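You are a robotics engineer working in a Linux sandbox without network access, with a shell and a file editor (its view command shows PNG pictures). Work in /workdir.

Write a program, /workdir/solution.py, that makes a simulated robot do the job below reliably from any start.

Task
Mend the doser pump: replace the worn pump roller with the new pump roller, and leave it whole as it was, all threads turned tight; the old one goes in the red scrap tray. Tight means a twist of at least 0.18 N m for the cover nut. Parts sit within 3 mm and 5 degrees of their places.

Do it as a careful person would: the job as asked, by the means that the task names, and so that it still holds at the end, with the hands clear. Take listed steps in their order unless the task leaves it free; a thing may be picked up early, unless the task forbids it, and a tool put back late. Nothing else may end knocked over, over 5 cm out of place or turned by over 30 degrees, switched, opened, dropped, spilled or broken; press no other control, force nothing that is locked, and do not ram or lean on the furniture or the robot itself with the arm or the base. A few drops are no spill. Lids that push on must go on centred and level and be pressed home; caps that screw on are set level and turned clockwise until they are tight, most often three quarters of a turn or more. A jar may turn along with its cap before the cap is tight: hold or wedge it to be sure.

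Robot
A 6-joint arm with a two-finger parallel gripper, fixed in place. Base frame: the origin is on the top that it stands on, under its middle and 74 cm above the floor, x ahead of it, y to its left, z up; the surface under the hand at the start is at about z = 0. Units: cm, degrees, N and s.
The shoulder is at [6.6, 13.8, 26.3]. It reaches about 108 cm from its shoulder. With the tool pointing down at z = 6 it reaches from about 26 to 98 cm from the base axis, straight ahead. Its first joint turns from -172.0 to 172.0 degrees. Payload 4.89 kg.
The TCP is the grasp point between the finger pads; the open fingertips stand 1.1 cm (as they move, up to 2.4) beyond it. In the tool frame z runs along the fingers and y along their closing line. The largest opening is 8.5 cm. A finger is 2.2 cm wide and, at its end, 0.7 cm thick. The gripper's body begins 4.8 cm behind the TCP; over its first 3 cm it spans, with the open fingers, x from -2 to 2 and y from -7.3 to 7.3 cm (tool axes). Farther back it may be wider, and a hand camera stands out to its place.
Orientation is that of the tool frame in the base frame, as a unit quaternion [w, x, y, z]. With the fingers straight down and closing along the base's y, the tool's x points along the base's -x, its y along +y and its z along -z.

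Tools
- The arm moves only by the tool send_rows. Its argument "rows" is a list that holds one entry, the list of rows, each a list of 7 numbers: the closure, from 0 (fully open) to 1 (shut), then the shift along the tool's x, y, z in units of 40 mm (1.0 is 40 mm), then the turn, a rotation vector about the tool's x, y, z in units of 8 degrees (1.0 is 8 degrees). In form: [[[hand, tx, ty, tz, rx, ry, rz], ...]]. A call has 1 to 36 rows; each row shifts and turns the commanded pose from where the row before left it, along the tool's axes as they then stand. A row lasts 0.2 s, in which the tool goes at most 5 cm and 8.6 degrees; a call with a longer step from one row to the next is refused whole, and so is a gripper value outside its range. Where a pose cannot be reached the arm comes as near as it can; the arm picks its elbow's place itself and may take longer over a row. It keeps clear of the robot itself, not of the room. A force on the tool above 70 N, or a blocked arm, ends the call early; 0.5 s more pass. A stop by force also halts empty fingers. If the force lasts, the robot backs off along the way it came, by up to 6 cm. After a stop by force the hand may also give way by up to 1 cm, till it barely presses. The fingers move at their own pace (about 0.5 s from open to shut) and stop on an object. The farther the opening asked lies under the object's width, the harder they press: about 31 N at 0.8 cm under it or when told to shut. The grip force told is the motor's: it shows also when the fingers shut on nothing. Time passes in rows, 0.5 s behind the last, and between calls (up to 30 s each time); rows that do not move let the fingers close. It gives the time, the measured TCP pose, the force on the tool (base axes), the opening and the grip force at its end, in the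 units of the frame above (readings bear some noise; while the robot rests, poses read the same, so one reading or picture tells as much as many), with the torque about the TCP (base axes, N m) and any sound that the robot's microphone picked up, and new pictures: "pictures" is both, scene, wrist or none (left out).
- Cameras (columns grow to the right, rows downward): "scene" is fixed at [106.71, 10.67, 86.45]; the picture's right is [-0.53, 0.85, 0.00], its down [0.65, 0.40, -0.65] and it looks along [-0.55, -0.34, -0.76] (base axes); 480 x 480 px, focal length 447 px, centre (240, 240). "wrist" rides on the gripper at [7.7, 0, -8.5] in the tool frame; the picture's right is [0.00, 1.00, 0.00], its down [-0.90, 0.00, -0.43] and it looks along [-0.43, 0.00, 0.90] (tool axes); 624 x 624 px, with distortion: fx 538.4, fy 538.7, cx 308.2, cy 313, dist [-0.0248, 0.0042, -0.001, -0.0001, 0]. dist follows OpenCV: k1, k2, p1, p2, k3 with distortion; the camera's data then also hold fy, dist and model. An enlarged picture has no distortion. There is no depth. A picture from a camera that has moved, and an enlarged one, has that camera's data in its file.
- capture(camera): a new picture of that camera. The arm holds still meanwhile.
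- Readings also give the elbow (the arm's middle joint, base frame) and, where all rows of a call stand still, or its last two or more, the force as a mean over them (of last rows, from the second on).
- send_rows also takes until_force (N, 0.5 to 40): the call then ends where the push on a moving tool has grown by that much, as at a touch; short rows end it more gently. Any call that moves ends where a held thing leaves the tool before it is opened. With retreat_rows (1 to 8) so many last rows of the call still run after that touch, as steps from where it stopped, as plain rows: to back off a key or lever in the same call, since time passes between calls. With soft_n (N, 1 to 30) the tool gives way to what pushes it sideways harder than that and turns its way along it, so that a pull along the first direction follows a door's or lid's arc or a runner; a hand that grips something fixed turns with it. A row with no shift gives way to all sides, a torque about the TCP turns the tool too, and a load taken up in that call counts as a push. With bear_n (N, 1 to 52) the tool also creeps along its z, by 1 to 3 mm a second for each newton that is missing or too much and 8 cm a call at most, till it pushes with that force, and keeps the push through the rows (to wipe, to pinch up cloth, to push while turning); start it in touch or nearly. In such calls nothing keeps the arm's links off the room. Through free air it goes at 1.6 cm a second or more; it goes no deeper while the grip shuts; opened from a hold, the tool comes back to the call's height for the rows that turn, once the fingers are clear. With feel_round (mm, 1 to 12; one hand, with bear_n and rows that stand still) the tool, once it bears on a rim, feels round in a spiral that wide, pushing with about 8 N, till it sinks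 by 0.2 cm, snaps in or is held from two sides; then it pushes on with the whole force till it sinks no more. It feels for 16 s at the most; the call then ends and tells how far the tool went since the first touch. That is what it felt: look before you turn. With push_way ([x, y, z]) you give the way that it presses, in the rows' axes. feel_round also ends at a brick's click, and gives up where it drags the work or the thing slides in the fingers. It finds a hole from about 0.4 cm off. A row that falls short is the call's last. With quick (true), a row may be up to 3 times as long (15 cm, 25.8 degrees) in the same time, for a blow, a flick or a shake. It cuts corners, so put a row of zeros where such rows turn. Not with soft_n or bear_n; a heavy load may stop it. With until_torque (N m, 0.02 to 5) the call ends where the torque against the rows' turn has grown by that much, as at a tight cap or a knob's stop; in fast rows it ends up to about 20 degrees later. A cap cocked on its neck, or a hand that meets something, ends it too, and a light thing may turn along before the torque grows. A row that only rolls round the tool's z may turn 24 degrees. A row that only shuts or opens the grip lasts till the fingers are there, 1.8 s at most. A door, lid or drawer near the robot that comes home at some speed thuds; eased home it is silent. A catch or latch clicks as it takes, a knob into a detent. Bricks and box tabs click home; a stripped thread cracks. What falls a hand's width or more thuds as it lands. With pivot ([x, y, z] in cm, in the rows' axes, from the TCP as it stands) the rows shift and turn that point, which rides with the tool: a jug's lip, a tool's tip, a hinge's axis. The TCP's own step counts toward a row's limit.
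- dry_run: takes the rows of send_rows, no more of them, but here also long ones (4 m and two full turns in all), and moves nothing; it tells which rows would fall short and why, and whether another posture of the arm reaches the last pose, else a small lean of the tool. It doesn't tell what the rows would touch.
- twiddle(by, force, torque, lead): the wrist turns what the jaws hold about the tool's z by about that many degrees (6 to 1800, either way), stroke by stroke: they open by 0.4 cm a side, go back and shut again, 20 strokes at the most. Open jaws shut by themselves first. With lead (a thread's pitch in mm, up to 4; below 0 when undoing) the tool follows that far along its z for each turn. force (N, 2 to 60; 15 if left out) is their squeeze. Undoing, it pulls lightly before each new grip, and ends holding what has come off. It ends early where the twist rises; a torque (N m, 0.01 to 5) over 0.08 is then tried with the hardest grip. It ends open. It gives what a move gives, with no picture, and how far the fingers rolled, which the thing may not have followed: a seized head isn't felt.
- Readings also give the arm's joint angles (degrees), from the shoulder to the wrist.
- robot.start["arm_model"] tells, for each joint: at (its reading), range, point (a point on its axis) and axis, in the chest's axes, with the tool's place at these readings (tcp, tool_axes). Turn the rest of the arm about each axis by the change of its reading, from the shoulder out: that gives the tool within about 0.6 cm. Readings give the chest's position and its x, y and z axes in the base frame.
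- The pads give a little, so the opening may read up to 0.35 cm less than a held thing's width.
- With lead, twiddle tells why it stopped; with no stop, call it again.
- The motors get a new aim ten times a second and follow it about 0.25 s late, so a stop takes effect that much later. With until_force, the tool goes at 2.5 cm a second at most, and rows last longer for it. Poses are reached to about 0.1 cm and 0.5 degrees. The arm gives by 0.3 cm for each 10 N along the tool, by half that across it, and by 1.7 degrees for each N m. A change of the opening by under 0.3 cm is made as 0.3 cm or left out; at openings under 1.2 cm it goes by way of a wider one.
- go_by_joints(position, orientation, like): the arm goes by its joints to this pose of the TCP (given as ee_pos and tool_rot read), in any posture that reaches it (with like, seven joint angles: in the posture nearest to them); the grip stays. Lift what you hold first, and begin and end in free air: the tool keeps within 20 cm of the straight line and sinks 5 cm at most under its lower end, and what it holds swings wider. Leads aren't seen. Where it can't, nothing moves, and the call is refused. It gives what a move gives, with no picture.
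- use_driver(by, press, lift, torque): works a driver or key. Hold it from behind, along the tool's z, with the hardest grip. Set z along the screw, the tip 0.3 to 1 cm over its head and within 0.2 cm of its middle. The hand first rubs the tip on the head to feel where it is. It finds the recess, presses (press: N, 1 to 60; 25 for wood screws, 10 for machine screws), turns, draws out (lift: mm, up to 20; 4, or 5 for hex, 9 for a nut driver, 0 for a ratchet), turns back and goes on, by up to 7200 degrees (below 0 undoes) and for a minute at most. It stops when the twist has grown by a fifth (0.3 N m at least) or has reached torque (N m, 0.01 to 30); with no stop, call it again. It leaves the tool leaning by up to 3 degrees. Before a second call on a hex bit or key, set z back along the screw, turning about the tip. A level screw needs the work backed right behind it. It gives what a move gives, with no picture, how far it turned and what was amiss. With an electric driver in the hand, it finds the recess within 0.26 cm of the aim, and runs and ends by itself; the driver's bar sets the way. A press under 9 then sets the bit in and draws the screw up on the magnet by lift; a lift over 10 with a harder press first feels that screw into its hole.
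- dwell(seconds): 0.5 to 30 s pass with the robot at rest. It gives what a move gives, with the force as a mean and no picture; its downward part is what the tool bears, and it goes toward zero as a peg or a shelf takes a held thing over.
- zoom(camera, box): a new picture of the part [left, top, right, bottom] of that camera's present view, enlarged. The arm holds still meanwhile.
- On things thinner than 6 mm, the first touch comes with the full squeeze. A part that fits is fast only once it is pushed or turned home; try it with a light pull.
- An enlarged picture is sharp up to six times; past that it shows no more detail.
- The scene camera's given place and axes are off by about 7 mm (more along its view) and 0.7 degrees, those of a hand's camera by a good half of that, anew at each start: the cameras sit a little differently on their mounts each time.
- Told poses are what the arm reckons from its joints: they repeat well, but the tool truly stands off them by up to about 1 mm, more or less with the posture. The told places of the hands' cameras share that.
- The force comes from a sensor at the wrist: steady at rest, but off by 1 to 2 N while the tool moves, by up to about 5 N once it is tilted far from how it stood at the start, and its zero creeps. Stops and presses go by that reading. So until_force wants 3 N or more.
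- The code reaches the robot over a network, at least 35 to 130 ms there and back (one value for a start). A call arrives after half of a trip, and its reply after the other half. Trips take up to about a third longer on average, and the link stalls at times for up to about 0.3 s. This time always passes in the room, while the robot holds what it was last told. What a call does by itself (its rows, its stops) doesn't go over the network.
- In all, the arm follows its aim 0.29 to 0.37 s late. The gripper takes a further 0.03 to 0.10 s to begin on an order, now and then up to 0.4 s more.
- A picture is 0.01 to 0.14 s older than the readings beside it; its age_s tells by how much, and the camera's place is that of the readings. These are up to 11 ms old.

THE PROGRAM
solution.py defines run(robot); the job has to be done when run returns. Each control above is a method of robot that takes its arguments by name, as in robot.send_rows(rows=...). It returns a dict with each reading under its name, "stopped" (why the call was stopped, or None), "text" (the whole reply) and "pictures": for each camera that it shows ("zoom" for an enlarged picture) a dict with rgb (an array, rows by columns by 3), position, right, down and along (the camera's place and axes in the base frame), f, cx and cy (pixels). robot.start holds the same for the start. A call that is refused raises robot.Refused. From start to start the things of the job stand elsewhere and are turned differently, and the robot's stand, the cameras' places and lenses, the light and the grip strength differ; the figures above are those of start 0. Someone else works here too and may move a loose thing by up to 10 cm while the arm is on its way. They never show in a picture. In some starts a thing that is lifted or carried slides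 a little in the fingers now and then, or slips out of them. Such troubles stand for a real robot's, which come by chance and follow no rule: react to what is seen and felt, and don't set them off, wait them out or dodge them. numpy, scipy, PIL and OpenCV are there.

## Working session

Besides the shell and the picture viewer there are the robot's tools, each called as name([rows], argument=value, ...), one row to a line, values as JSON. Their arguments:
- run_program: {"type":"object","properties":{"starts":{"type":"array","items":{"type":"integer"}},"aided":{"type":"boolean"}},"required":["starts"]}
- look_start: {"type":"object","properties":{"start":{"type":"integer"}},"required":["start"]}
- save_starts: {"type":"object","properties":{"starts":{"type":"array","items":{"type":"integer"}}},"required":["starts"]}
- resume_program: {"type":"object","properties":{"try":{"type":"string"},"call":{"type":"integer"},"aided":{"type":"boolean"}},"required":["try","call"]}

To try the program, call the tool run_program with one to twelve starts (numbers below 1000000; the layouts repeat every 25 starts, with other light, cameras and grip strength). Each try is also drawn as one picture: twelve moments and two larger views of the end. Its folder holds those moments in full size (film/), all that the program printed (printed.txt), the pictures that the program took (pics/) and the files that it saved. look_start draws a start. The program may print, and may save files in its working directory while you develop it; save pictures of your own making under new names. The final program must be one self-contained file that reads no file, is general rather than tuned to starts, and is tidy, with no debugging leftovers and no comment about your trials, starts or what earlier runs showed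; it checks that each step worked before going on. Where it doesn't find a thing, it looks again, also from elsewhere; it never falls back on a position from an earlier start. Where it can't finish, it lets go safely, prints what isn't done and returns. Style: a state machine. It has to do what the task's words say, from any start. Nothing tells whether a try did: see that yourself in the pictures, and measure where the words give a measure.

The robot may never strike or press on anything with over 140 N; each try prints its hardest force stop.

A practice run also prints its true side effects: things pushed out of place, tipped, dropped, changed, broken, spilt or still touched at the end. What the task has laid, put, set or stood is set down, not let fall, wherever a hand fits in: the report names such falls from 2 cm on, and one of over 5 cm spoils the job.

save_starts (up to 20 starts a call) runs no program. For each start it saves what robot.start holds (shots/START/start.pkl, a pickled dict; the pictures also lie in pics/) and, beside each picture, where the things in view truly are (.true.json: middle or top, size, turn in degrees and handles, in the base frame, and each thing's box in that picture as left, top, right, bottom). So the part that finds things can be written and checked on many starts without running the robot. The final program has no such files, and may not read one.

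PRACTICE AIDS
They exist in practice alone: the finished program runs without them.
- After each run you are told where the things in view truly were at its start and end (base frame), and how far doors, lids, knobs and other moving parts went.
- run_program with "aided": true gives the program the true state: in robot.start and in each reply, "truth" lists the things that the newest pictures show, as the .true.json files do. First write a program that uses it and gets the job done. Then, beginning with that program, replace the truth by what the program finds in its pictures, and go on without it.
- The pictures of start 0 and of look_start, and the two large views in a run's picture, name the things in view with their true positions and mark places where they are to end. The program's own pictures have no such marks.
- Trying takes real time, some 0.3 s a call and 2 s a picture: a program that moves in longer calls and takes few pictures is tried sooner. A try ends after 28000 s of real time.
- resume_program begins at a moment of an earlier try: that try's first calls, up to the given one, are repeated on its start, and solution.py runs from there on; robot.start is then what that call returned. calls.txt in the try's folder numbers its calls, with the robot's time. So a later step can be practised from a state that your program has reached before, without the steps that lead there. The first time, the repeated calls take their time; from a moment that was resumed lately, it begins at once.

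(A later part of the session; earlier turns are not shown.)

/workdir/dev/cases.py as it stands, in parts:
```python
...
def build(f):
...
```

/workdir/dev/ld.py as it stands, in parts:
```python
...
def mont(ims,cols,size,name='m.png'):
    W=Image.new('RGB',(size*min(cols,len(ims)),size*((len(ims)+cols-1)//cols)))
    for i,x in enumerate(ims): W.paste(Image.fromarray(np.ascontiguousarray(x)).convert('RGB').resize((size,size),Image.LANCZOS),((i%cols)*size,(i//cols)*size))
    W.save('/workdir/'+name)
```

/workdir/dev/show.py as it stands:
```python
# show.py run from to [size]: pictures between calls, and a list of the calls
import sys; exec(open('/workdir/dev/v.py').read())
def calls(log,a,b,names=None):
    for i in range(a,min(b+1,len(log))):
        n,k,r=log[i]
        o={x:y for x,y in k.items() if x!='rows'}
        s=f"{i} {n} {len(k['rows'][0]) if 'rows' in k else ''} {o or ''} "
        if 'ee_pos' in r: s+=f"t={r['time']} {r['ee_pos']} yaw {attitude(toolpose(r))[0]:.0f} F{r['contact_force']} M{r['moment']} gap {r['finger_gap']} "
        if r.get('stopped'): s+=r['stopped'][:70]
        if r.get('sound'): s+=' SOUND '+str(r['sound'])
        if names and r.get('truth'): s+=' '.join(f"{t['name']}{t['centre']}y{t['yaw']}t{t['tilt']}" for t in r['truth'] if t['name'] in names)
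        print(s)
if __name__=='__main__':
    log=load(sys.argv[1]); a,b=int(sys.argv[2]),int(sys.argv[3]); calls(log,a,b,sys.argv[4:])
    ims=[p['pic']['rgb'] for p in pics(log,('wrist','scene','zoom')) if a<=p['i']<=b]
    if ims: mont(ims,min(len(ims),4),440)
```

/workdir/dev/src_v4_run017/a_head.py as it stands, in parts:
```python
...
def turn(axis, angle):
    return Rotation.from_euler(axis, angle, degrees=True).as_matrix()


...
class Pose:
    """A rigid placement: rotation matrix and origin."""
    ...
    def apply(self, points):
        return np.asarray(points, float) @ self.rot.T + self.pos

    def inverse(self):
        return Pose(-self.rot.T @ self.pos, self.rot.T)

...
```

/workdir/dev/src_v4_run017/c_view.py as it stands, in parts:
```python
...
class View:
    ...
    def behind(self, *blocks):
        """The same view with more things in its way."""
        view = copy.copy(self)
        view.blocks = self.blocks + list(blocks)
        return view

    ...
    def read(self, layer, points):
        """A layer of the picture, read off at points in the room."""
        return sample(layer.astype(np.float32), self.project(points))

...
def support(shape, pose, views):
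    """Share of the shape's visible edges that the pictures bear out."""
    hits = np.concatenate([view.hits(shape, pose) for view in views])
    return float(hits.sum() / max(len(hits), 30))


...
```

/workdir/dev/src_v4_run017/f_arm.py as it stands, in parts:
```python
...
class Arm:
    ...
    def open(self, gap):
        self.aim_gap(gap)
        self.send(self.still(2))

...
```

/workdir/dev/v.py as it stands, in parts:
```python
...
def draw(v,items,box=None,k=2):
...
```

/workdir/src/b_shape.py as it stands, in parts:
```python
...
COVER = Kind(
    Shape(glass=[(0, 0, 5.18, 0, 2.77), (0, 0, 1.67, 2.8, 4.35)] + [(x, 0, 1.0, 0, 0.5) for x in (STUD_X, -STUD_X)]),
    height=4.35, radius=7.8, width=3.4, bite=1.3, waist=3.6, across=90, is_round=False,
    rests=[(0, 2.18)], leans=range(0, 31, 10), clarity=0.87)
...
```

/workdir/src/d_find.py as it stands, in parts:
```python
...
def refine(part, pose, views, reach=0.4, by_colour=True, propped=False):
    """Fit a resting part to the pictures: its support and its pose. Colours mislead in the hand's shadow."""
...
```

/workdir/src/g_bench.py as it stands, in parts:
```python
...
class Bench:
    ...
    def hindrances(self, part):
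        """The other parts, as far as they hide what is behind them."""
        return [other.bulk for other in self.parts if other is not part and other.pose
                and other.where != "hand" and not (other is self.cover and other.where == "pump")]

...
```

run_program(starts=[3,11,1,5,8,10], aided=true)

```text
start 3: the program ran to its end; ended at 624 s after 242 calls; force stops 0; side effects: none; picture: runs/018_start3/film.png
truly, at the start (base frame, cm): doser pump middle [37.9, 3.1, 4.8], turned -82.0 degrees; pump roller middle [25.1, 22.7, 2.0], turned -127.0 degrees; pump roller middle [41.4, 3.5, 7.4], turned -82.0 degrees; rotor bridge middle [38.9, 3.2, 9.7], turned -82.0 degrees; pump cover middle [38.9, 3.2, 9.4], turned -82.0 degrees; cover nut middle [38.0, 9.9, 9.6], turned -82.0 degrees; cover nut middle [39.8, -3.6, 9.6], turned -82.0 degrees; worn pump roller middle [36.4, 2.9, 7.4], turned -82.0 degrees; doser scrap tray top [56.0, -26.8, 0.4], turned -77.0 degrees; red scrap tray middle [56.0, -26.8, 1.5], turned -77.0 degrees; amber cup middle [68.2, -1.7, 4.6], turned 131.0 degrees
truly, at the end (base frame, cm): doser pump middle [37.8, 3.0, 4.8], turned -82.0 degrees; pump roller middle [25.1, 22.7, 2.0], turned -127.0 degrees; pump roller middle [41.3, 3.5, 7.4], turned -82.0 degrees; rotor bridge middle [38.8, 3.2, 9.6], turned -82.0 degrees; pump cover middle [36.2, 2.7, 9.7], turned -76.0 degrees; cover nut middle [55.0, -2.8, 1.9], turned 138.0 degrees; cover nut middle [42.0, -33.9, 1.9], turned 120.0 degrees; worn pump roller middle [36.4, 2.8, 7.4], turned -82.0 degrees; doser scrap tray top [56.0, -26.8, 0.4], turned -77.0 degrees; doser pump leaflet middle [45.9, 29.4, 13.3], turned -44.0 degrees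; yellow parts board middle [16.3, 18.7, 1.1], turned -50.0 degrees; amber cup middle [68.2, -1.7, 4.6], turned 131.0 degrees
Not finished: a place is out of reach.
Not done: cover, to go aside.
Not done: rotor bridge, to go aside.
Not done: worn roller, to go in the tray.
Not done: new roller, to go on the pump.
Not done: rotor bridge, to go on the pump.
Not done: cover, to go on the pump.
Not done: cover nut 1, to go on the pump.
Not done: cover nut 2, to go on the pump.
real 1270 retries 7

start 11: the program ran to its end; ended at 671 s after 221 calls; force stops 0; side effects: none; picture: runs/018_start11/film.png
truly, at the start (base frame, cm): doser pump middle [48.4, -5.5, 4.8], turned -27.0 degrees; pump roller middle [33.5, 3.7, 1.2], turned 2.0 degrees; pump roller middle [50.0, -2.4, 7.4], turned -27.0 degrees; rotor bridge middle [48.9, -4.6, 9.7], turned -27.0 degrees; pump cover middle [48.9, -4.6, 9.4], turned -27.0 degrees; cover nut middle [42.8, -1.5, 9.6], turned -27.0 degrees; cover nut middle [54.9, -7.7, 9.6], turned -27.0 degrees; worn pump roller middle [47.8, -6.8, 7.4], turned -27.0 degrees; doser scrap tray top [57.9, -30.5, 0.4], turned -73.0 degrees; red scrap tray middle [57.9, -30.5, 1.5], turned -73.0 degrees
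truly, at the end (base frame, cm): doser pump middle [48.4, -5.5, 4.8], turned -27.0 degrees; pump roller middle [33.5, 3.7, 1.2], turned 2.0 degrees; pump roller middle [50.0, -2.4, 7.4], turned -27.0 degrees; rotor bridge middle [48.9, -4.6, 9.6], turned -27.0 degrees; pump cover middle [50.4, -2.4, 9.7], turned -27.0 degrees; cover nut middle [62.9, -15.7, 1.9], turned -159.0 degrees; cover nut middle [44.8, -39.8, 1.9], turned 172.0 degrees; worn pump roller middle [47.7, -6.8, 7.4], turned -27.0 degrees; doser scrap tray top [57.9, -30.5, 0.4], turned -73.0 degrees
Not finished: the cover was not found.
Not done: cover, to go aside.
Not done: rotor bridge, to go aside.
Not done: worn roller, to go in the tray.
Not done: new roller, to go on the pump.
Not done: rotor bridge, to go on the pump.
Not done: cover, to go on the pump.
Not done: cover nut 1, to go on the pump.
Not done: cover nut 2, to go on the pump.
real 1522 retries 2

start 1: the program ran to its end; ended at 1147 s after 485 calls; force stops 0; side effects: none; picture: runs/018_start1/film.png
truly, at the start (base frame, cm): doser pump middle [54.6, -30.4, 4.8], turned -170.0 degrees; pump roller middle [52.7, -6.7, 1.2], turned -177.0 degrees; pump roller middle [55.2, -33.9, 7.4], turned -170.0 degrees; rotor bridge middle [54.8, -31.4, 9.7], turned -170.0 degrees; pump cover middle [54.8, -31.4, 9.4], turned -170.0 degrees; cover nut middle [61.5, -30.2, 9.6], turned -170.0 degrees; cover nut middle [48.1, -32.6, 9.6], turned -170.0 degrees; worn pump roller middle [54.3, -29.0, 7.4], turned -170.0 degrees; doser scrap tray top [28.4, -23.8, 0.4], turned 158.0 degrees; yellow parts board middle [83.4, -26.4, 1.1], turned 172.0 degrees
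truly, at the end (base frame, cm): 
Not finished: the rotor bridge could not be stood up.
Not done: rotor bridge, to go aside.
Not done: worn roller, to go in the tray.
Not done: new roller, to go on the pump.
Not done: rotor bridge, to go on the pump.
Not done: cover, to go on the pump.
Not done: cover nut 1, to go on the pump.
Not done: cover nut 2, to go on the pump.
real 2059 retries 17

start 5: the program ran to its end; ended at 954 s after 298 calls; force stops 0; side effects: none; picture: runs/018_start5/film.png
truly, at the start (base frame, cm): doser pump middle [58.1, -13.0, 4.8], turned 176.0 degrees; pump roller middle [55.1, -28.3, 1.2], turned 47.0 degrees; pump roller middle [57.8, -16.5, 7.4], turned 176.0 degrees; rotor bridge middle [58.0, -14.0, 9.7], turned 176.0 degrees; pump cover middle [58.0, -14.0, 9.4], turned 176.0 degrees; cover nut middle [64.8, -14.4, 9.6], turned 176.0 degrees; cover nut middle [51.2, -13.5, 9.6], turned 176.0 degrees; worn pump roller middle [58.2, -11.5, 7.4], turned 176.0 degrees; doser scrap tray top [31.4, -23.7, 0.4], turned 89.0 degrees; yellow parts board middle [84.4, -20.7, 1.1], turned 173.0 degrees
truly, at the end (base frame, cm): doser pump middle [58.0, -13.0, 4.8], turned 176.0 degrees; pump roller middle [55.1, -28.3, 1.2], turned 47.0 degrees; pump roller middle [57.8, -16.5, 7.4], turned 176.0 degrees; rotor bridge middle [58.0, -14.0, 9.6], turned 176.0 degrees; pump cover middle [58.4, -16.6, 9.7], turned 177.0 degrees; cover nut middle [74.1, 0.0, 1.9], turned 76.0 degrees; cover nut middle [83.1, 0.1, 1.9], turned 82.0 degrees; worn pump roller middle [58.1, -11.5, 7.4], turned 176.0 degrees; doser scrap tray top [31.4, -23.7, 0.4], turned 89.0 degrees; doser pump leaflet middle [72.2, -48.6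, 13.3], turned -177.0 degrees
Not finished: the cover was not found.
Not done: cover, to go aside.
Not done: rotor bridge, to go aside.
Not done: worn roller, to go in the tray.
Not done: new roller, to go on the pump.
Not done: rotor bridge, to go on the pump.
Not done: cover, to go on the pump.
Not done: cover nut 1, to go on the pump.
Not done: cover nut 2, to go on the pump.
real 1935 retries 4

start 8: the program ran to its end; ended at 684 s after 319 calls; force stops 0; side effects: none; picture: runs/018_start8/film.png
truly, at the start (base frame, cm): doser pump middle [44.6, -10.5, 4.8], turned -83.0 degrees; pump roller middle [43.2, 6.9, 1.2], turned 50.0 degrees; pump roller middle [48.1, -10.1, 7.4], turned -83.0 degrees; rotor bridge middle [45.6, -10.4, 9.7], turned -83.0 degrees; pump cover middle [45.6, -10.4, 9.4], turned -83.0 degrees; cover nut middle [44.8, -3.7, 9.6], turned -83.0 degrees; cover nut middle [46.4, -17.2, 9.6], turned -83.0 degrees; worn pump roller middle [43.1, -10.7, 7.4], turned -83.0 degrees; doser scrap tray top [63.8, -35.6, 0.4], turned -14.0 degrees; red scrap tray middle [63.8, -35.6, 1.5], turned -14.0 degrees
truly, at the end (base frame, cm): doser pump middle [44.5, -10.5, 4.8], turned -83.0 degrees; pump roller middle [48.0, -10.0, 7.4], turned -83.0 degrees; rotor bridge middle [62.6, -18.5, 1.1], turned -40.0 degrees; pump cover middle [33.7, -32.4, 2.2], turned -60.0 degrees; cover nut middle [49.6, -30.5, 1.9], turned -23.0 degrees; cover nut middle [46.5, -41.4, 1.9], turned 132.0 degrees; worn pump roller middle [43.0, -10.7, 7.4], turned -83.0 degrees; doser scrap tray top [63.8, -35.6, 0.4], turned -14.0 degrees; amber cup middle [75.3, -8.8, 4.6], turned 131.0 degrees; red scrap tray middle [63.8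, -35.6, 1.5], turned -14.0 degrees; glass cloth middle [91.3, -43.2, 2.4], its own corners [[81.7, -40.8, 1.3], [93.8, -34.9, 0.1], [93.2, -44.1, 5.8], [88.0, -58.4, 0.2]], 25% lying open; doser pump leaflet middle [54.4, 21.2, 13.3], turned -45.0 degrees; yellow parts board middle [28.3, 8.3, 1.1], turned -39.0 degrees
practice stop
real 1345 retries 5

start 10: the program ran to its end; ended at 589 s after 263 calls; force stops 0; side effects: none; picture: runs/018_start10/film.png
truly, at the start (base frame, cm): doser pump middle [53.6, -5.1, 4.8], turned -180.0 degrees; pump roller middle [71.4, -30.8, 2.0], turned -151.0 degrees; pump roller middle [53.6, -8.6, 7.4], turned -180.0 degrees; rotor bridge middle [53.6, -6.1, 9.7], turned -180.0 degrees; pump cover middle [53.6, -6.1, 9.4], turned -180.0 degrees; cover nut middle [60.4, -6.1, 9.6], turned -180.0 degrees; cover nut middle [46.8, -6.2, 9.6], turned -180.0 degrees; worn pump roller middle [53.6, -3.6, 7.4], turned -180.0 degrees; doser scrap tray top [29.3, -23.3, 0.4], turned -148.0 degrees; yellow parts board middle [81.0, -23.1, 1.1], turned 153.0 degrees
truly, at the end (base frame, cm): doser pump middle [53.6, -5.1, 4.8], turned 180.0 degrees; pump roller middle [71.4, -30.8, 2.0], turned -151.0 degrees; pump roller middle [53.5, -8.6, 7.4], turned 180.0 degrees; rotor bridge middle [47.5, -27.1, 1.1], turned 40.0 degrees; pump cover middle [82.6, 1.9, 2.2], turned -180.0 degrees; cover nut middle [71.6, -4.1, 1.9], turned 62.0 degrees; cover nut middle [59.7, -30.2, 1.9], turned 53.0 degrees; worn pump roller middle [53.6, -3.6, 7.4], turned 180.0 degrees; doser scrap tray top [29.3, -23.3, 0.4], turned -148.0 degrees; red scrap tray middle [29.3, -23.3, 1.5], turned -148.0 degrees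; amber cup middle [35.5, -47.0, 4.6], turned -4.0 degrees; yellow parts board middle [81.0, -23.1, 1.1], turned 153.0 degrees; doser pump leaflet middle [74.0, -53.5, 13.3], turned 175.0 degrees
practice stop
real 1115 retries 4
```

```bash
cd /workdir; for s in 3 11 5 1; do echo "== $s"; sed -n '/DROP/,$p' runs/018_start$s/trace.txt | grep -vE -- "-- |STEP" | cut -c1-200 | head -70; done
```

```text
== 3
 144 DROP cover loose [38.93 3.11 16.14]
 145 retry cover keeps slipping from the fingers
 155 spotted cover 0.81 [[38.93 3.15 7.18] 0.00] [0.81 0.80 0.41 0.36]
 159 examine 0.79 [0.00 0.01 0.03] 0.00
 161 approach 0.80 [-0.05 0.03 0.03] 0.00
 164 took 3.40 [0.02 0.00 0.03] [0.00 0.00 0.00]
 167 DROP cover loose [39.00 2.97 15.60]
 168 retry cover keeps slipping from the fingers
 178 spotted cover 0 None [0.45 0.43 0.43 0.42]
 188 spotted cover 0.60 [[38.95 2.81 4.68] 14.41] [0.60 0.58 0.56 0.55]
 192 examine 0.47 [-0.04 0.12 -0.05] 14.23
 192 spotted cover 0 None [0.44 0.44 0.44 0.42]
 192 retry cover was not found
 202 spotted cover 0.50 [[37.11 2.88 7.66] 21.65] [0.50 0.49 0.49 0.35]
 206 examine 0.49 [0.01 0.02 0.04] 21.37
 206 spotted cover 0.50 [[37.11 2.90 7.71] 21.52] [0.50 0.50 0.36 0.34]
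 208 retry blocked a place is out of reach
 214 examine 0.52 [-0.02 -0.03 -0.02] 21.67
 216 retry blocked a place is out of reach
 222 examine 0.50 [0.01 0.01 0.01] 21.52
 224 retry blocked a place is out of reach
 230 examine 0.51 [-0.01 -0.00 0.00] 21.46
 232 retry blocked a place is out of reach
 238 examine 0.52 [0.02 -0.01 -0.01] 21.51
== 11
 144 DROP cover loose [49.06 -4.43 16.70]
 145 retry cover keeps slipping from the fingers
 155 spotted cover 0 None [0.41 0.40 0.40 0.40]
 165 spotted cover 0.57 [[48.80 -4.74 6.42] 10.93] [0.57 0.55 0.55 0.53]
 169 examine 0.31 [-0.03 0.03 -0.00] 10.40
 169 spotted cover 0 None [0.41 0.41 0.38 0.37]
 169 retry cover was not found
 179 spotted cover 0 None [0.25 0.24 0.24 0.24]
 189 spotted cover 0 None [0.48 0.41 0.40 0.38]
 199 spotted cover 0 None [0.37 0.37 0.35 0.34]
 209 spotted cover 0 None [0.49 0.47 0.39 0.37]
 219 spotted cover 0 None [0.40 0.39 0.35 0.34]
== 5
 144 DROP cover loose [57.95 -14.05 15.35]
 145 retry cover keeps slipping from the fingers
 155 spotted cover 0.77 [[58.07 -14.05 7.15] 0.00] [0.77 0.77 0.47 0.42]
 159 examine 0.79 [-0.03 0.00 0.00] 0.00
 161 approach 0.73 [-0.02 -0.00 0.04] 0.00
 164 took 3.40 [-0.02 -0.05 0.04] [0.50 -0.80 0.40]
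 167 DROP cover loose [58.29 -14.00 16.60]
 168 retry cover keeps slipping from the fingers
 178 spotted cover 0 None [0.46 0.46 0.44 0.44]
 188 spotted cover 0.54 [[58.30 -14.20 5.15] 7.69] [0.54 0.54 0.53 0.53]
 192 examine 0.36 [-0.05 -0.02 -0.12] 5.80
 192 spotted cover 0 None [0.46 0.46 0.44 0.43]
 192 retry cover was not found
 202 spotted cover 0 None [0.38 0.37 0.36 0.34]
 212 spotted cover 0 None [0.49 0.48 0.47 0.45]
 222 spotted cover 0 None [0.42 0.41 0.41 0.41]
 232 spotted cover 0 None [0.45 0.42 0.42 0.42]
 242 spotted cover 0.54 [[58.33 -15.90 7.71] 21.59] [0.54 0.54 0.53 0.52]
 246 examine 0.47 [0.09 0.08 -0.02] 22.03
 246 spotted cover 0 None [0.47 0.43 0.36 0.34]
 246 retry cover was not found
 256 spotted cover 0 None [0.32 0.32 0.31 0.29]
 266 spotted cover 0 None [0.39 0.39 0.39 0.39]
 276 spotted cover 0 None [0.40 0.40 0.39 0.39]
 286 spotted cover 0 None [0.44 0.40 0.40 0.40]
 296 spotted cover 0 None [0.39 0.39 0.38 0.37]
== 1
 144 DROP cover loose [54.70 -31.34 15.79]
 145 retry cover keeps slipping from the fingers
 155 spotted cover 0 None [0.45 0.43 0.43 0.42]
 165 spotted cover 0.56 [[54.69 -31.57 7.19] 0.00] [0.56 0.55 0.54 0.54]
 169 examine 0.43 [0.02 0.04 0.06] 0.00
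 169 spotted cover 0.50 [[54.94 -29.75 7.71] 21.47] [0.50 0.50 0.45 0.42]
 171 approach 0.55 [0.01 0.03 -0.01] 21.51
 174 took 3.33 [-0.02 0.01 0.00] [1.40 0.60 -1.30]
 178 DROP cover loose [54.76 -31.39 16.14]
 179 retry cover keeps slipping from the fingers
 189 spotted cover 0.77 [[54.72 -31.51 7.16] 0.00] [0.77 0.77 0.46 0.40]
 193 examine 0.80 [0.01 0.01 0.01] 0.00
 195 approach 0.78 [0.00 0.01 0.02] 0.00
 198 took 3.36 [-0.02 -0.00 0.04] [-0.20 -0.50 0.20]
 203 held [0.47 0.35 0.41 0.32 0.48] [-0.03 -0.11 -0.03] [-0.02 0.09 -0.50]
 206 touch down False True [-0.02 -0.01 0.02] [0.70 -0.40 0.30]
 210 check 0.56 [-0.01 -0.01 0.05] 0.00
 212 pump [-0.03 -0.04] -0.13 0.75
 215 took 2.20 [0.04 0.03 0.01] [1.10 -0.40 0.30]
 218 DROP rotor bridge loose [54.66 -31.56 14.72]
 219 retry rotor bridge keeps slipping from the fingers
 229 spotted rotor bridge 0.78 [[54.70 -31.51 8.64] 0.00] [0.78 0.78 0.78 0.77]
 233 examine 0.69 [0.01 0.02 -0.01] 0.00
 235 approach 0.74 [-0.02 0.01 -0.00] 0.00
 238 took 2.20 [0.06 0.03 0.00] [1.80 -2.00 0.40]
 241 DROP rotor bridge loose [54.62 -31.58 13.97]
 242 retry rotor bridge keeps slipping from the fingers
 252 spotted rotor bridge 0.55 [[52.23 -31.85 8.20] 0.00] [0.55 0.55 0.54 0.54]
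 256 examine 0.42 [-0.02 -0.01 -0.06] 0.00
 256 spotted rotor bridge 0.56 [[52.27 -31.84 8.61] 160.41] [0.56 0.55 0.45 0.28]
 258 approach 0.57 [0.04 0.01 0.02] 159.15
 260 missed True [0.03 -0.03 2.17] 3.39
 262 retry rotor bridge could not be gripped
 266 examine 0.57 [-0.02 -0.00 -0.04] 160.01
 268 approach 0.59 [0.01 -0.01 0.03] 159.78
 270 missed True [0.00 -0.03 2.20] 3.39
 272 retry rotor bridge could not be gripped
 276 examine 0.57 [-0.00 0.01 0.01] 160.01
 278 approach 0.55 [0.02 0.04 0.03] 159.38
 280 missed True [0.02 -0.05 1.45] 2.83
 282 retry rotor bridge could not be gripped
 286 examine 0.56 [0.10 0.36 -0.08] 163.60
 286 spotted rotor bridge 0.57 [[52.41 -31.44 8.58] 164.11] [0.57 0.56 0.43 0.43]
 288 approach 0.58 [0.00 -0.02 0.01] 163.72
 290 missed True [-0.06 0.02 1.60] 2.83
 292 retry rotor bridge could not be gripped
 296 examine 0.15 [-0.01 -0.02 -0.05] 166.97
 296 spotted rotor bridge 0.61 [[52.06 -32.15 8.30] 180.00] [0.61 0.60 0.56 0.55]
 298 approach 0.50 [0.03 0.04 0.08] 180.00
 302 missed True [-0.05 -0.01 1.79] 0.00
 304 retry rotor bridge could not be gripped
 308 examine 0.58 [0.02 -0.29 -0.01] 180.00
 310 approach 0.51 [-0.02 -0.00 0.00] 180.00
 312 missed True [-0.03 0.04 1.92] 3.39
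 314 retry rotor bridge could not be gripped
 318 examine 0.57 [0.03 0.02 -0.02] 180.00
 320 approach 0.56 [-0.01 0.02 0.03] 180.00
 324 missed True [-0.03 -0.00 1.78] 0.00
 326 retry rotor bridge could not be gripped
 330 examine 0.56 [-0.00 -0.03 -0.02] 180.00
 332 approach 0.56 [-0.01 0.02 0.03] 180.00
 336 took 2.20 [0.06 0.04 1.32] [-0.20 -0.60 -0.30]
 337 sites [[12.25 [61.75 -11.54 0.00] 0] [16.76 [59.75 -10.54 0.00] 345]]
 342 touch down False True [0.04 0.02 0.15] [-0.20 -0.70 0.00]
 346 took 2.20 [0.01 -0.04 0.06] [0.40 0.20 -0.80]
 350 touch down False True [0.03 0.01 -0.07] [0.80 -3.10 0.90]
 353 retry rotor bridge could not be stood up
 357 examine 0.01 [-0.03 0.12 -0.00] 89.71
 357 spotted rotor bridge 0.65 [[57.53 -11.92 2.15] 180.00] [0.65 0.65 0.43 0.35]
 359 approach 0.67 [0.02 -0.01 0.03] 180.00
```

```bash
cd /workdir; cp -r src dev/src_v5; for s in 3 11 5 1; do (timeout 560 python dev/replay.py src dev/x4.py 018_start$s 2>&1 | tail -1) & done; wait; ls dev/cases | grep 018; nproc
```

```text
Not done: cover nut 2, to go on the pump.
018_start11_155.pkl
018_start11_165.pkl
018_start11_169.pkl
018_start11_179.pkl
018_start11_189.pkl
018_start11_199.pkl
018_start11_22.pkl
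018_start1_155.pkl
018_start1_165.pkl
018_start1_169.pkl
018_start1_189.pkl
018_start1_22.pkl
018_start1_229.pkl
018_start1_252.pkl
018_start3_155.pkl
018_start3_178.pkl
018_start3_188.pkl
018_start3_192.pkl
018_start3_202.pkl
018_start3_206.pkl
018_start3_22.pkl
018_start5_155.pkl
018_start5_178.pkl
018_start5_188.pkl
018_start5_192.pkl
018_start5_202.pkl
018_start5_212.pkl
018_start5_22.pkl
018_start5_222.pkl
2
```

```bash
cd /workdir; cat > dev/t1.py <<'E'
src=open('/workdir/dev/cases.py').read().split("if __name__")[0]; exec(src)
ims=[]
for f,sg in (('018_start3_178',1),('018_start11_155',1),('018_start5_178',1),('018_start1_155',-1)):
    c,b,part,views,tr=build(f'/workdir/dev/cases/{f}.pkl')
    T=tr[0]; m=b.pump.inverse().apply(T['centre']); print(f,m,T['yaw']-b.pump.yaw,T['tilt'])
    vs=[v.behind(*b.hindrances(part)) for v in views]
    g=b.pump@Pose(m,turn('z',T['yaw']-b.pump.yaw)@turn('x',-np.sign(m[1])*T['tilt']))@Pose((0,0,-2.18))
    s,p=refine(part,g,vs,propped=True); s2,p=refine(part,p,vs,propped=True)
    print(round(s,2),round(s2,2),(b.pump.inverse()@p).pos,round(p.tilt,1),[round(support(COVER.shape,p,[v]),2) for v in vs])
    ims+=[draw(v,[(COVER.shape,p)],(p.pos,9),3) for v in vs[:4]]
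mont(ims,4,480)
E
python dev/t1.py
```

```text
018_start3_178 [ 0.059 -2.751  9.7  ] 6.067281064313093 22
0.6 0.6 [ 0.004 -1.831  7.684] 21.7 [0.55, 0.57, 0.61, 0.59, 0.51]
018_start11_155 [0.387 2.702 9.7  ] 0.11859138401459646 22
0.52 0.52 [0.178 1.812 7.661] 21.7 [0.44, 0.44, 0.44, 0.61, 0.56]
018_start5_178 [-0.504  2.57   9.7  ] 0.595970242040579 22
0.6 0.6 [-0.503  1.815  7.685] 21.8 [0.59, 0.54, 0.6, 0.57, 0.55]
018_start1_155 [-0.825 -2.606  9.7  ] 13.260551409911102 22
0.31 0.62 [-0.509 -1.704  7.7  ] 21.7 [0.57, 0.51, 0.61, 0.65, 0.58]
```

View /workdir/m.png

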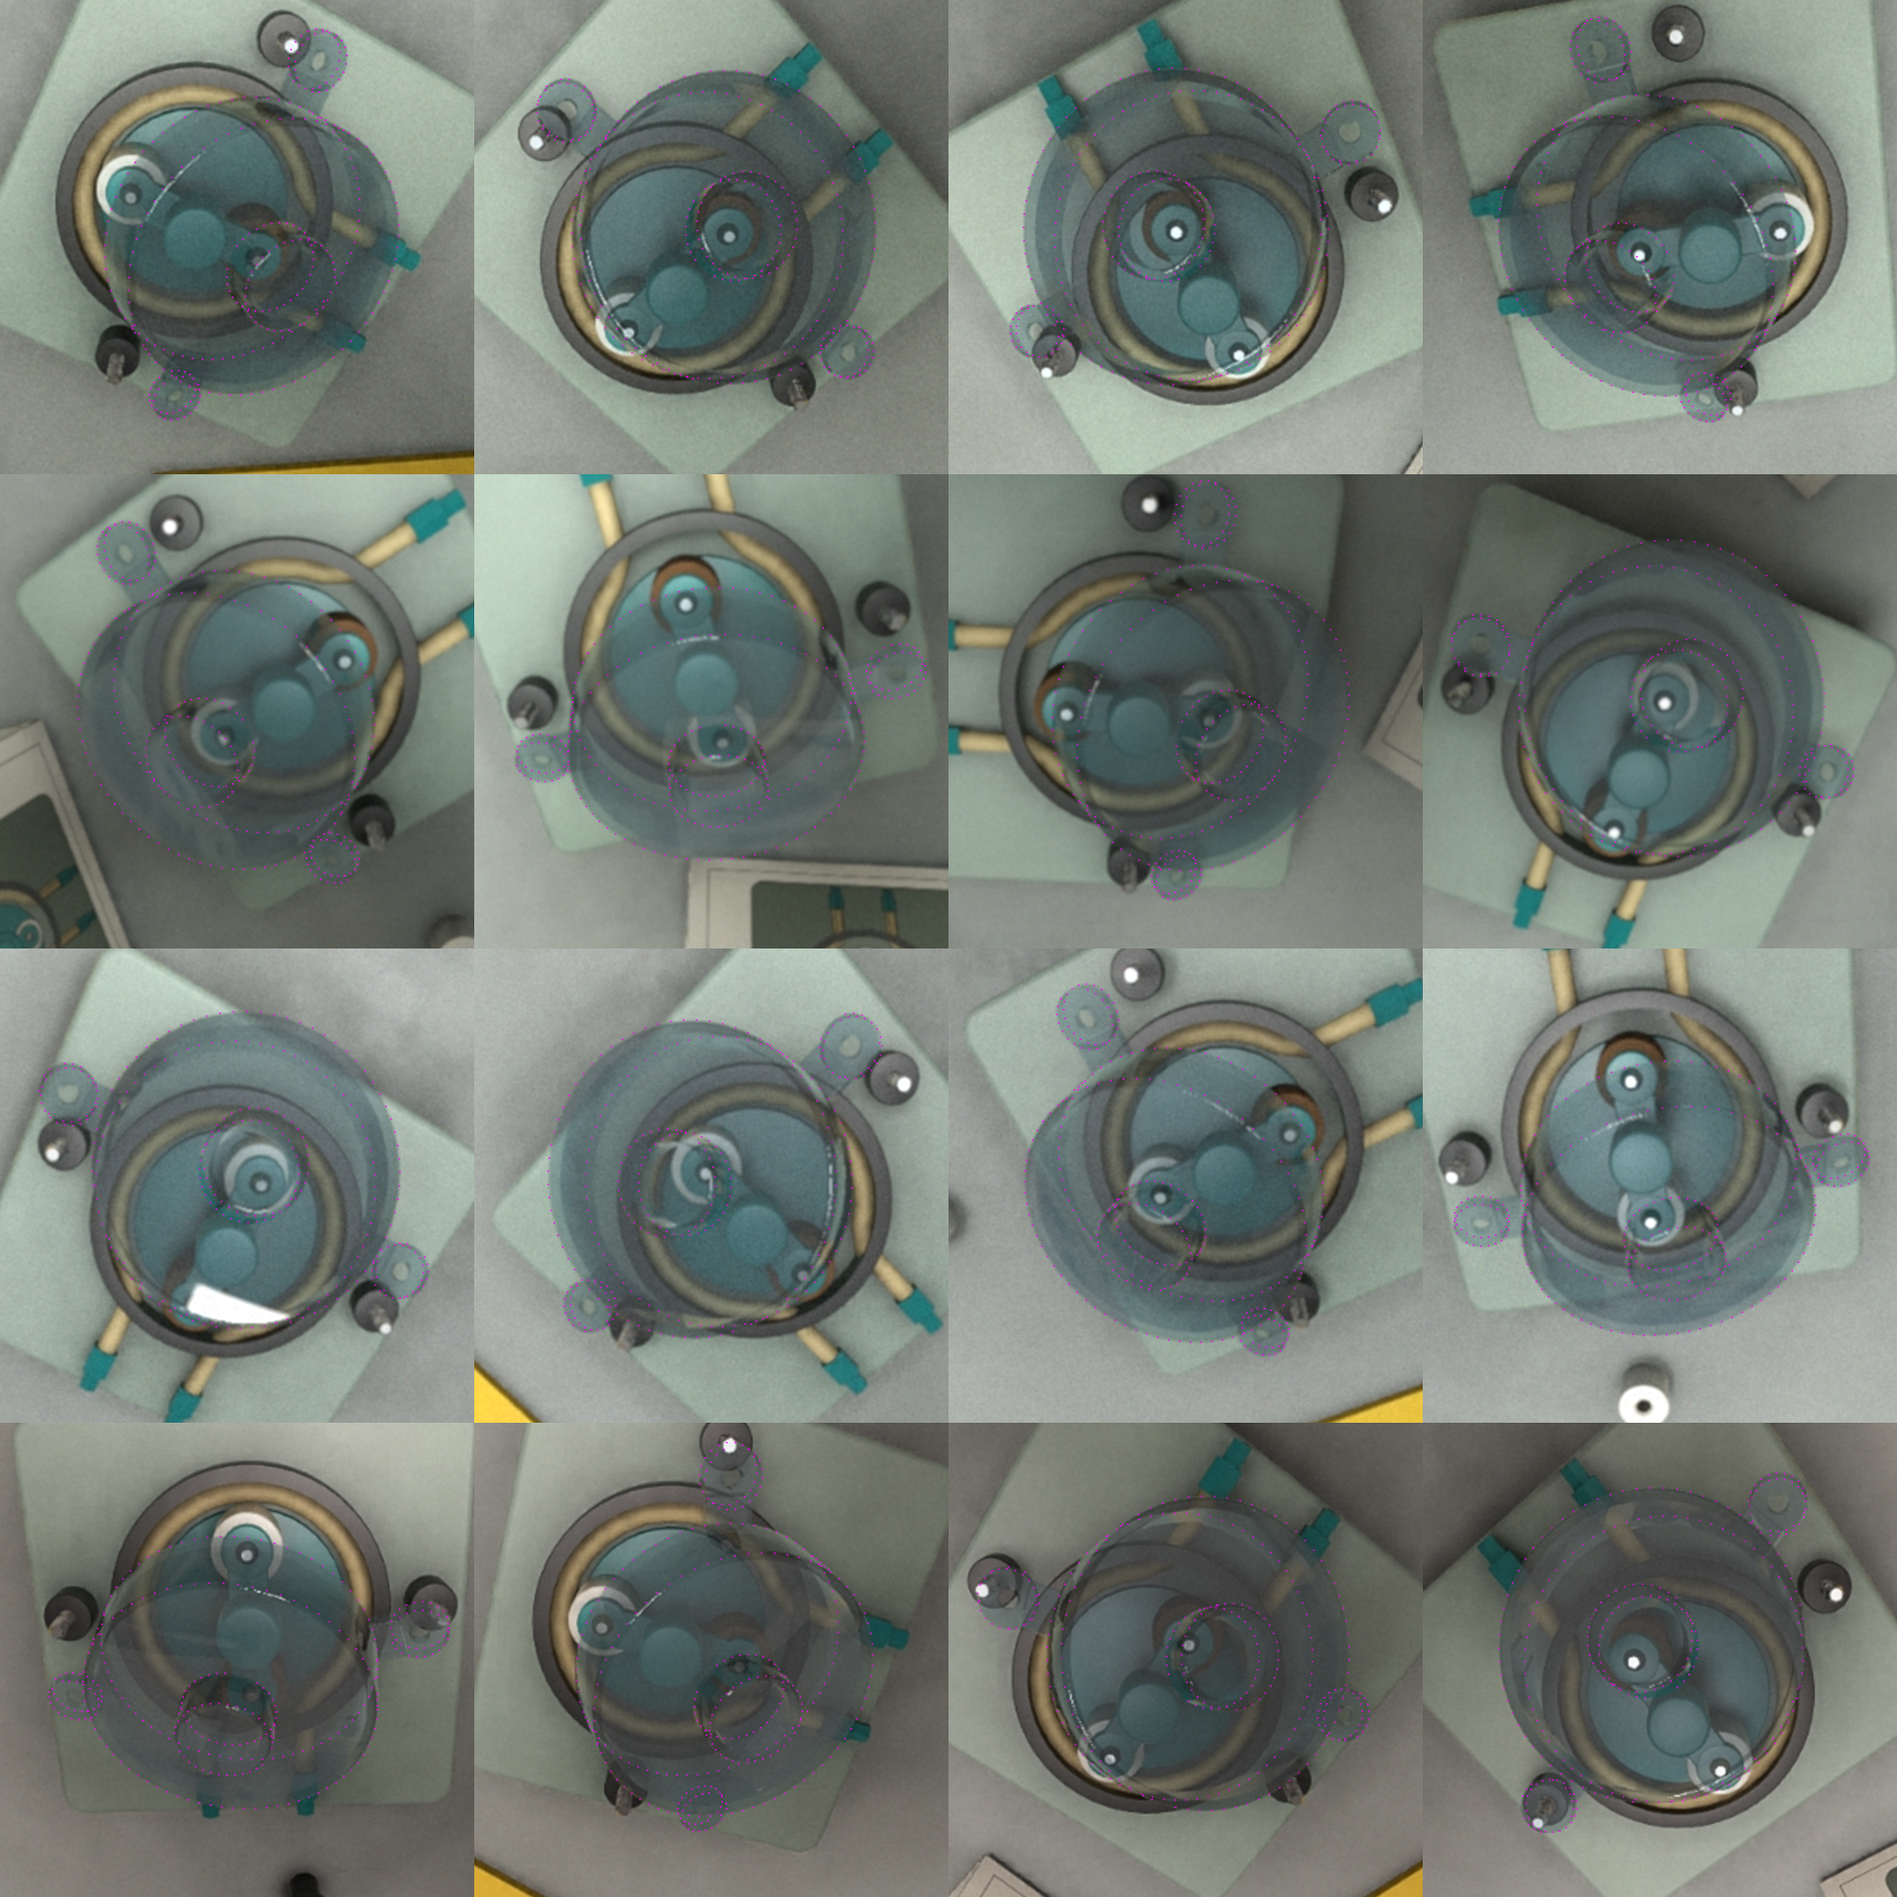

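```bash
cd /workdir; awk '$1>=336' runs/018_start1/trace.txt | grep -vE -- "-- |STEP" | cut -c1-170; python dev/show.py 018_start1 336 392 'rotor bridge' | grep -E "capture" | cut -c1-200;  for s in 8 10; do echo "== $s"; sed -n '/DROP/,$p' runs/018_start$s/trace.txt | grep -E "DROP|retry|spotted" | cut -c1-200 ; done
```

```text
 336 took 2.20 [0.06 0.04 1.32] [-0.20 -0.60 -0.30]
 337 sites [[12.25 [61.75 -11.54 0.00] 0] [16.76 [59.75 -10.54 0.00] 345]]
 342 touch down False True [0.04 0.02 0.15] [-0.20 -0.70 0.00]
 346 took 2.20 [0.01 -0.04 0.06] [0.40 0.20 -0.80]
 350 touch down False True [0.03 0.01 -0.07] [0.80 -3.10 0.90]
 353 retry rotor bridge could not be stood up
 357 examine 0.01 [-0.03 0.12 -0.00] 89.71
 357 spotted rotor bridge 0.65 [[57.53 -11.92 2.15] 180.00] [0.65 0.65 0.43 0.35]
 359 approach 0.67 [0.02 -0.01 0.03] 180.00
 362 took 2.20 [-0.03 -0.01 0.00] [0.00 -0.70 -0.20]
 363 sites [[10.97 [61.75 -11.54 0.00] 0] [15.42 [59.75 -10.54 0.00] 345]]
 368 touch down False True [-0.03 -0.03 0.16] [-0.10 -0.40 -0.20]
 372 took 2.20 [-0.01 -0.02 0.02] [0.20 0.80 -0.90]
 376 touch down False True [0.02 -0.00 0.01] [0.60 -3.50 0.80]
 379 retry rotor bridge could not be stood up
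 383 examine -0.00 [-0.03 -0.07 0.00] 89.61
 383 spotted rotor bridge 0.64 [[57.38 -11.46 2.08] 180.00] [0.64 0.63 0.35 0.34]
 385 approach 0.60 [0.03 -0.01 0.06] 180.00
 388 took 2.20 [-0.01 0.01 0.02] [-0.30 -0.30 -0.10]
 389 sites [[10.97 [61.75 -11.54 0.00] 0] [15.41 [59.75 -10.54 0.00] 345]]
 394 touch down False True [0.02 0.05 0.11] [-0.60 -1.00 0.20]
 398 took 2.20 [0.03 0.05 -0.01] [0.20 0.80 -0.80]
 402 touch down False True [0.02 -0.03 0.04] [0.70 -2.90 0.70]
 405 retry rotor bridge could not be stood up
 409 examine -0.01 [-0.15 0.07 -0.00] 92.20
 409 spotted rotor bridge 0.65 [[57.18 -12.03 2.34] 180.00] [0.65 0.38 0.34 0.33]
 411 approach 0.65 [-0.04 0.01 -0.14] 180.00
 414 took 2.20 [0.03 -0.05 -0.05] [0.10 0.00 -0.50]
 415 sites [[10.99 [61.75 -11.54 0.00] 0] [15.43 [59.75 -10.54 0.00] 345]]
 420 touch down False True [0.01 0.01 0.16] [-0.80 -0.70 0.20]
 424 took 2.20 [-0.04 -0.01 0.02] [-0.10 0.30 -0.90]
 428 touch down False True [0.03 0.03 0.10] [0.20 -2.80 0.40]
 431 retry rotor bridge could not be stood up
 435 examine -0.02 [-0.05 0.08 -0.00] 88.61
 435 spotted rotor bridge 0.67 [[56.61 -11.51 2.17] 180.00] [0.67 0.66 0.36 0.35]
 437 approach 0.61 [-0.02 -0.02 -0.01] 180.00
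 440 took 2.20 [0.01 0.04 0.03] [-0.30 -0.10 -0.40]
 441 sites [[11.01 [61.75 -11.54 0.00] 0] [15.44 [59.75 -10.54 0.00] 345]]
 446 touch down False True [-0.01 -0.00 0.12] [-0.30 -0.50 -0.20]
 450 took 2.20 [-0.03 0.03 0.02] [0.00 0.70 -0.50]
 454 touch down False True [0.03 -0.00 0.19] [0.30 -2.90 0.70]
 457 retry rotor bridge could not be stood up
 461 examine -0.02 [-0.48 0.05 0.01] 90.71
 461 spotted rotor bridge 0.65 [[56.88 -11.80 2.13] 180.00] [0.65 0.58 0.38 0.32]
 463 approach 0.61 [0.02 0.03 0.01] 180.00
 466 took 2.20 [-0.01 0.02 0.03] [-0.40 -0.30 0.50]
 467 sites [[11.00 [61.75 -11.54 0.00] 0] [15.43 [59.75 -10.54 0.00] 345]]
 472 touch down False True [0.04 -0.02 0.11] [-0.70 -0.30 -0.20]
 476 took 2.20 [-0.06 0.02 0.02] [-0.10 0.50 -0.80]
 480 touch down False True [0.02 0.04 0.05] [0.00 -3.10 1.00]
 483 retry rotor bridge could not be stood up
355 capture  {'camera': 'wrist'} rotor bridge[57.6, -11.8, 1.1]y68.0t180
357 capture  {'camera': 'wrist'} rotor bridge[57.6, -11.8, 1.1]y68.0t180
359 capture  {'camera': 'wrist'} rotor bridge[57.6, -11.8, 1.1]y68.0t180
381 capture  {'camera': 'wrist'} rotor bridge[57.4, -11.4, 1.1]y83.0t180
383 capture  {'camera': 'wrist'} rotor bridge[57.4, -11.4, 1.1]y83.0t180
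385 capture  {'camera': 'wrist'} rotor bridge[57.4, -11.4, 1.1]y83.0t180
== 8
 200 DROP cover loose [45.13 -10.30 16.61]
 201 retry cover keeps slipping from the fingers
 211 spotted cover 0.76 [[45.46 -10.26 7.20] 0.00] [0.76 0.75 0.06 0.05]
 223 DROP cover loose [45.39 -10.34 15.48]
 224 retry cover keeps slipping from the fingers
 234 spotted cover 0.60 [[45.58 -10.25 8.24] 11.67] [0.60 0.59 0.59 0.59]
 264 DROP rotor bridge loose [45.58 -10.35 13.32]
 265 retry rotor bridge keeps slipping from the fingers
 275 spotted rotor bridge 0.77 [[45.49 -10.30 8.67] 0.00] [0.77 0.77 0.76 0.76]
 287 DROP rotor bridge loose [45.51 -10.34 13.29]
 288 retry rotor bridge keeps slipping from the fingers
 298 spotted rotor bridge 0.76 [[45.49 -10.27 8.72] 0.00] [0.76 0.76 0.75 0.75]
== 10
 144 DROP cover loose [53.46 -6.19 15.37]
 145 retry cover keeps slipping from the fingers
 155 spotted cover 0.72 [[53.46 -6.17 8.01] 8.56] [0.72 0.72 0.72 0.72]
 168 DROP cover loose [53.41 -6.33 15.50]
 169 retry cover keeps slipping from the fingers
 179 spotted cover 0.82 [[53.48 -6.21 7.21] 0.00] [0.82 0.82 0.46 0.15]
 208 DROP rotor bridge loose [53.46 -6.16 13.48]
 209 retry rotor bridge keeps slipping from the fingers
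 219 spotted rotor bridge 0.80 [[53.54 -6.21 8.67] 0.00] [0.80 0.79 0.78 0.77]
 231 DROP rotor bridge loose [53.42 -6.38 13.27]
 232 retry rotor bridge keeps slipping from the fingers
 242 spotted rotor bridge 0.79 [[53.44 -6.22 8.58] 0.00] [0.79 0.79 0.77 0.76]
```

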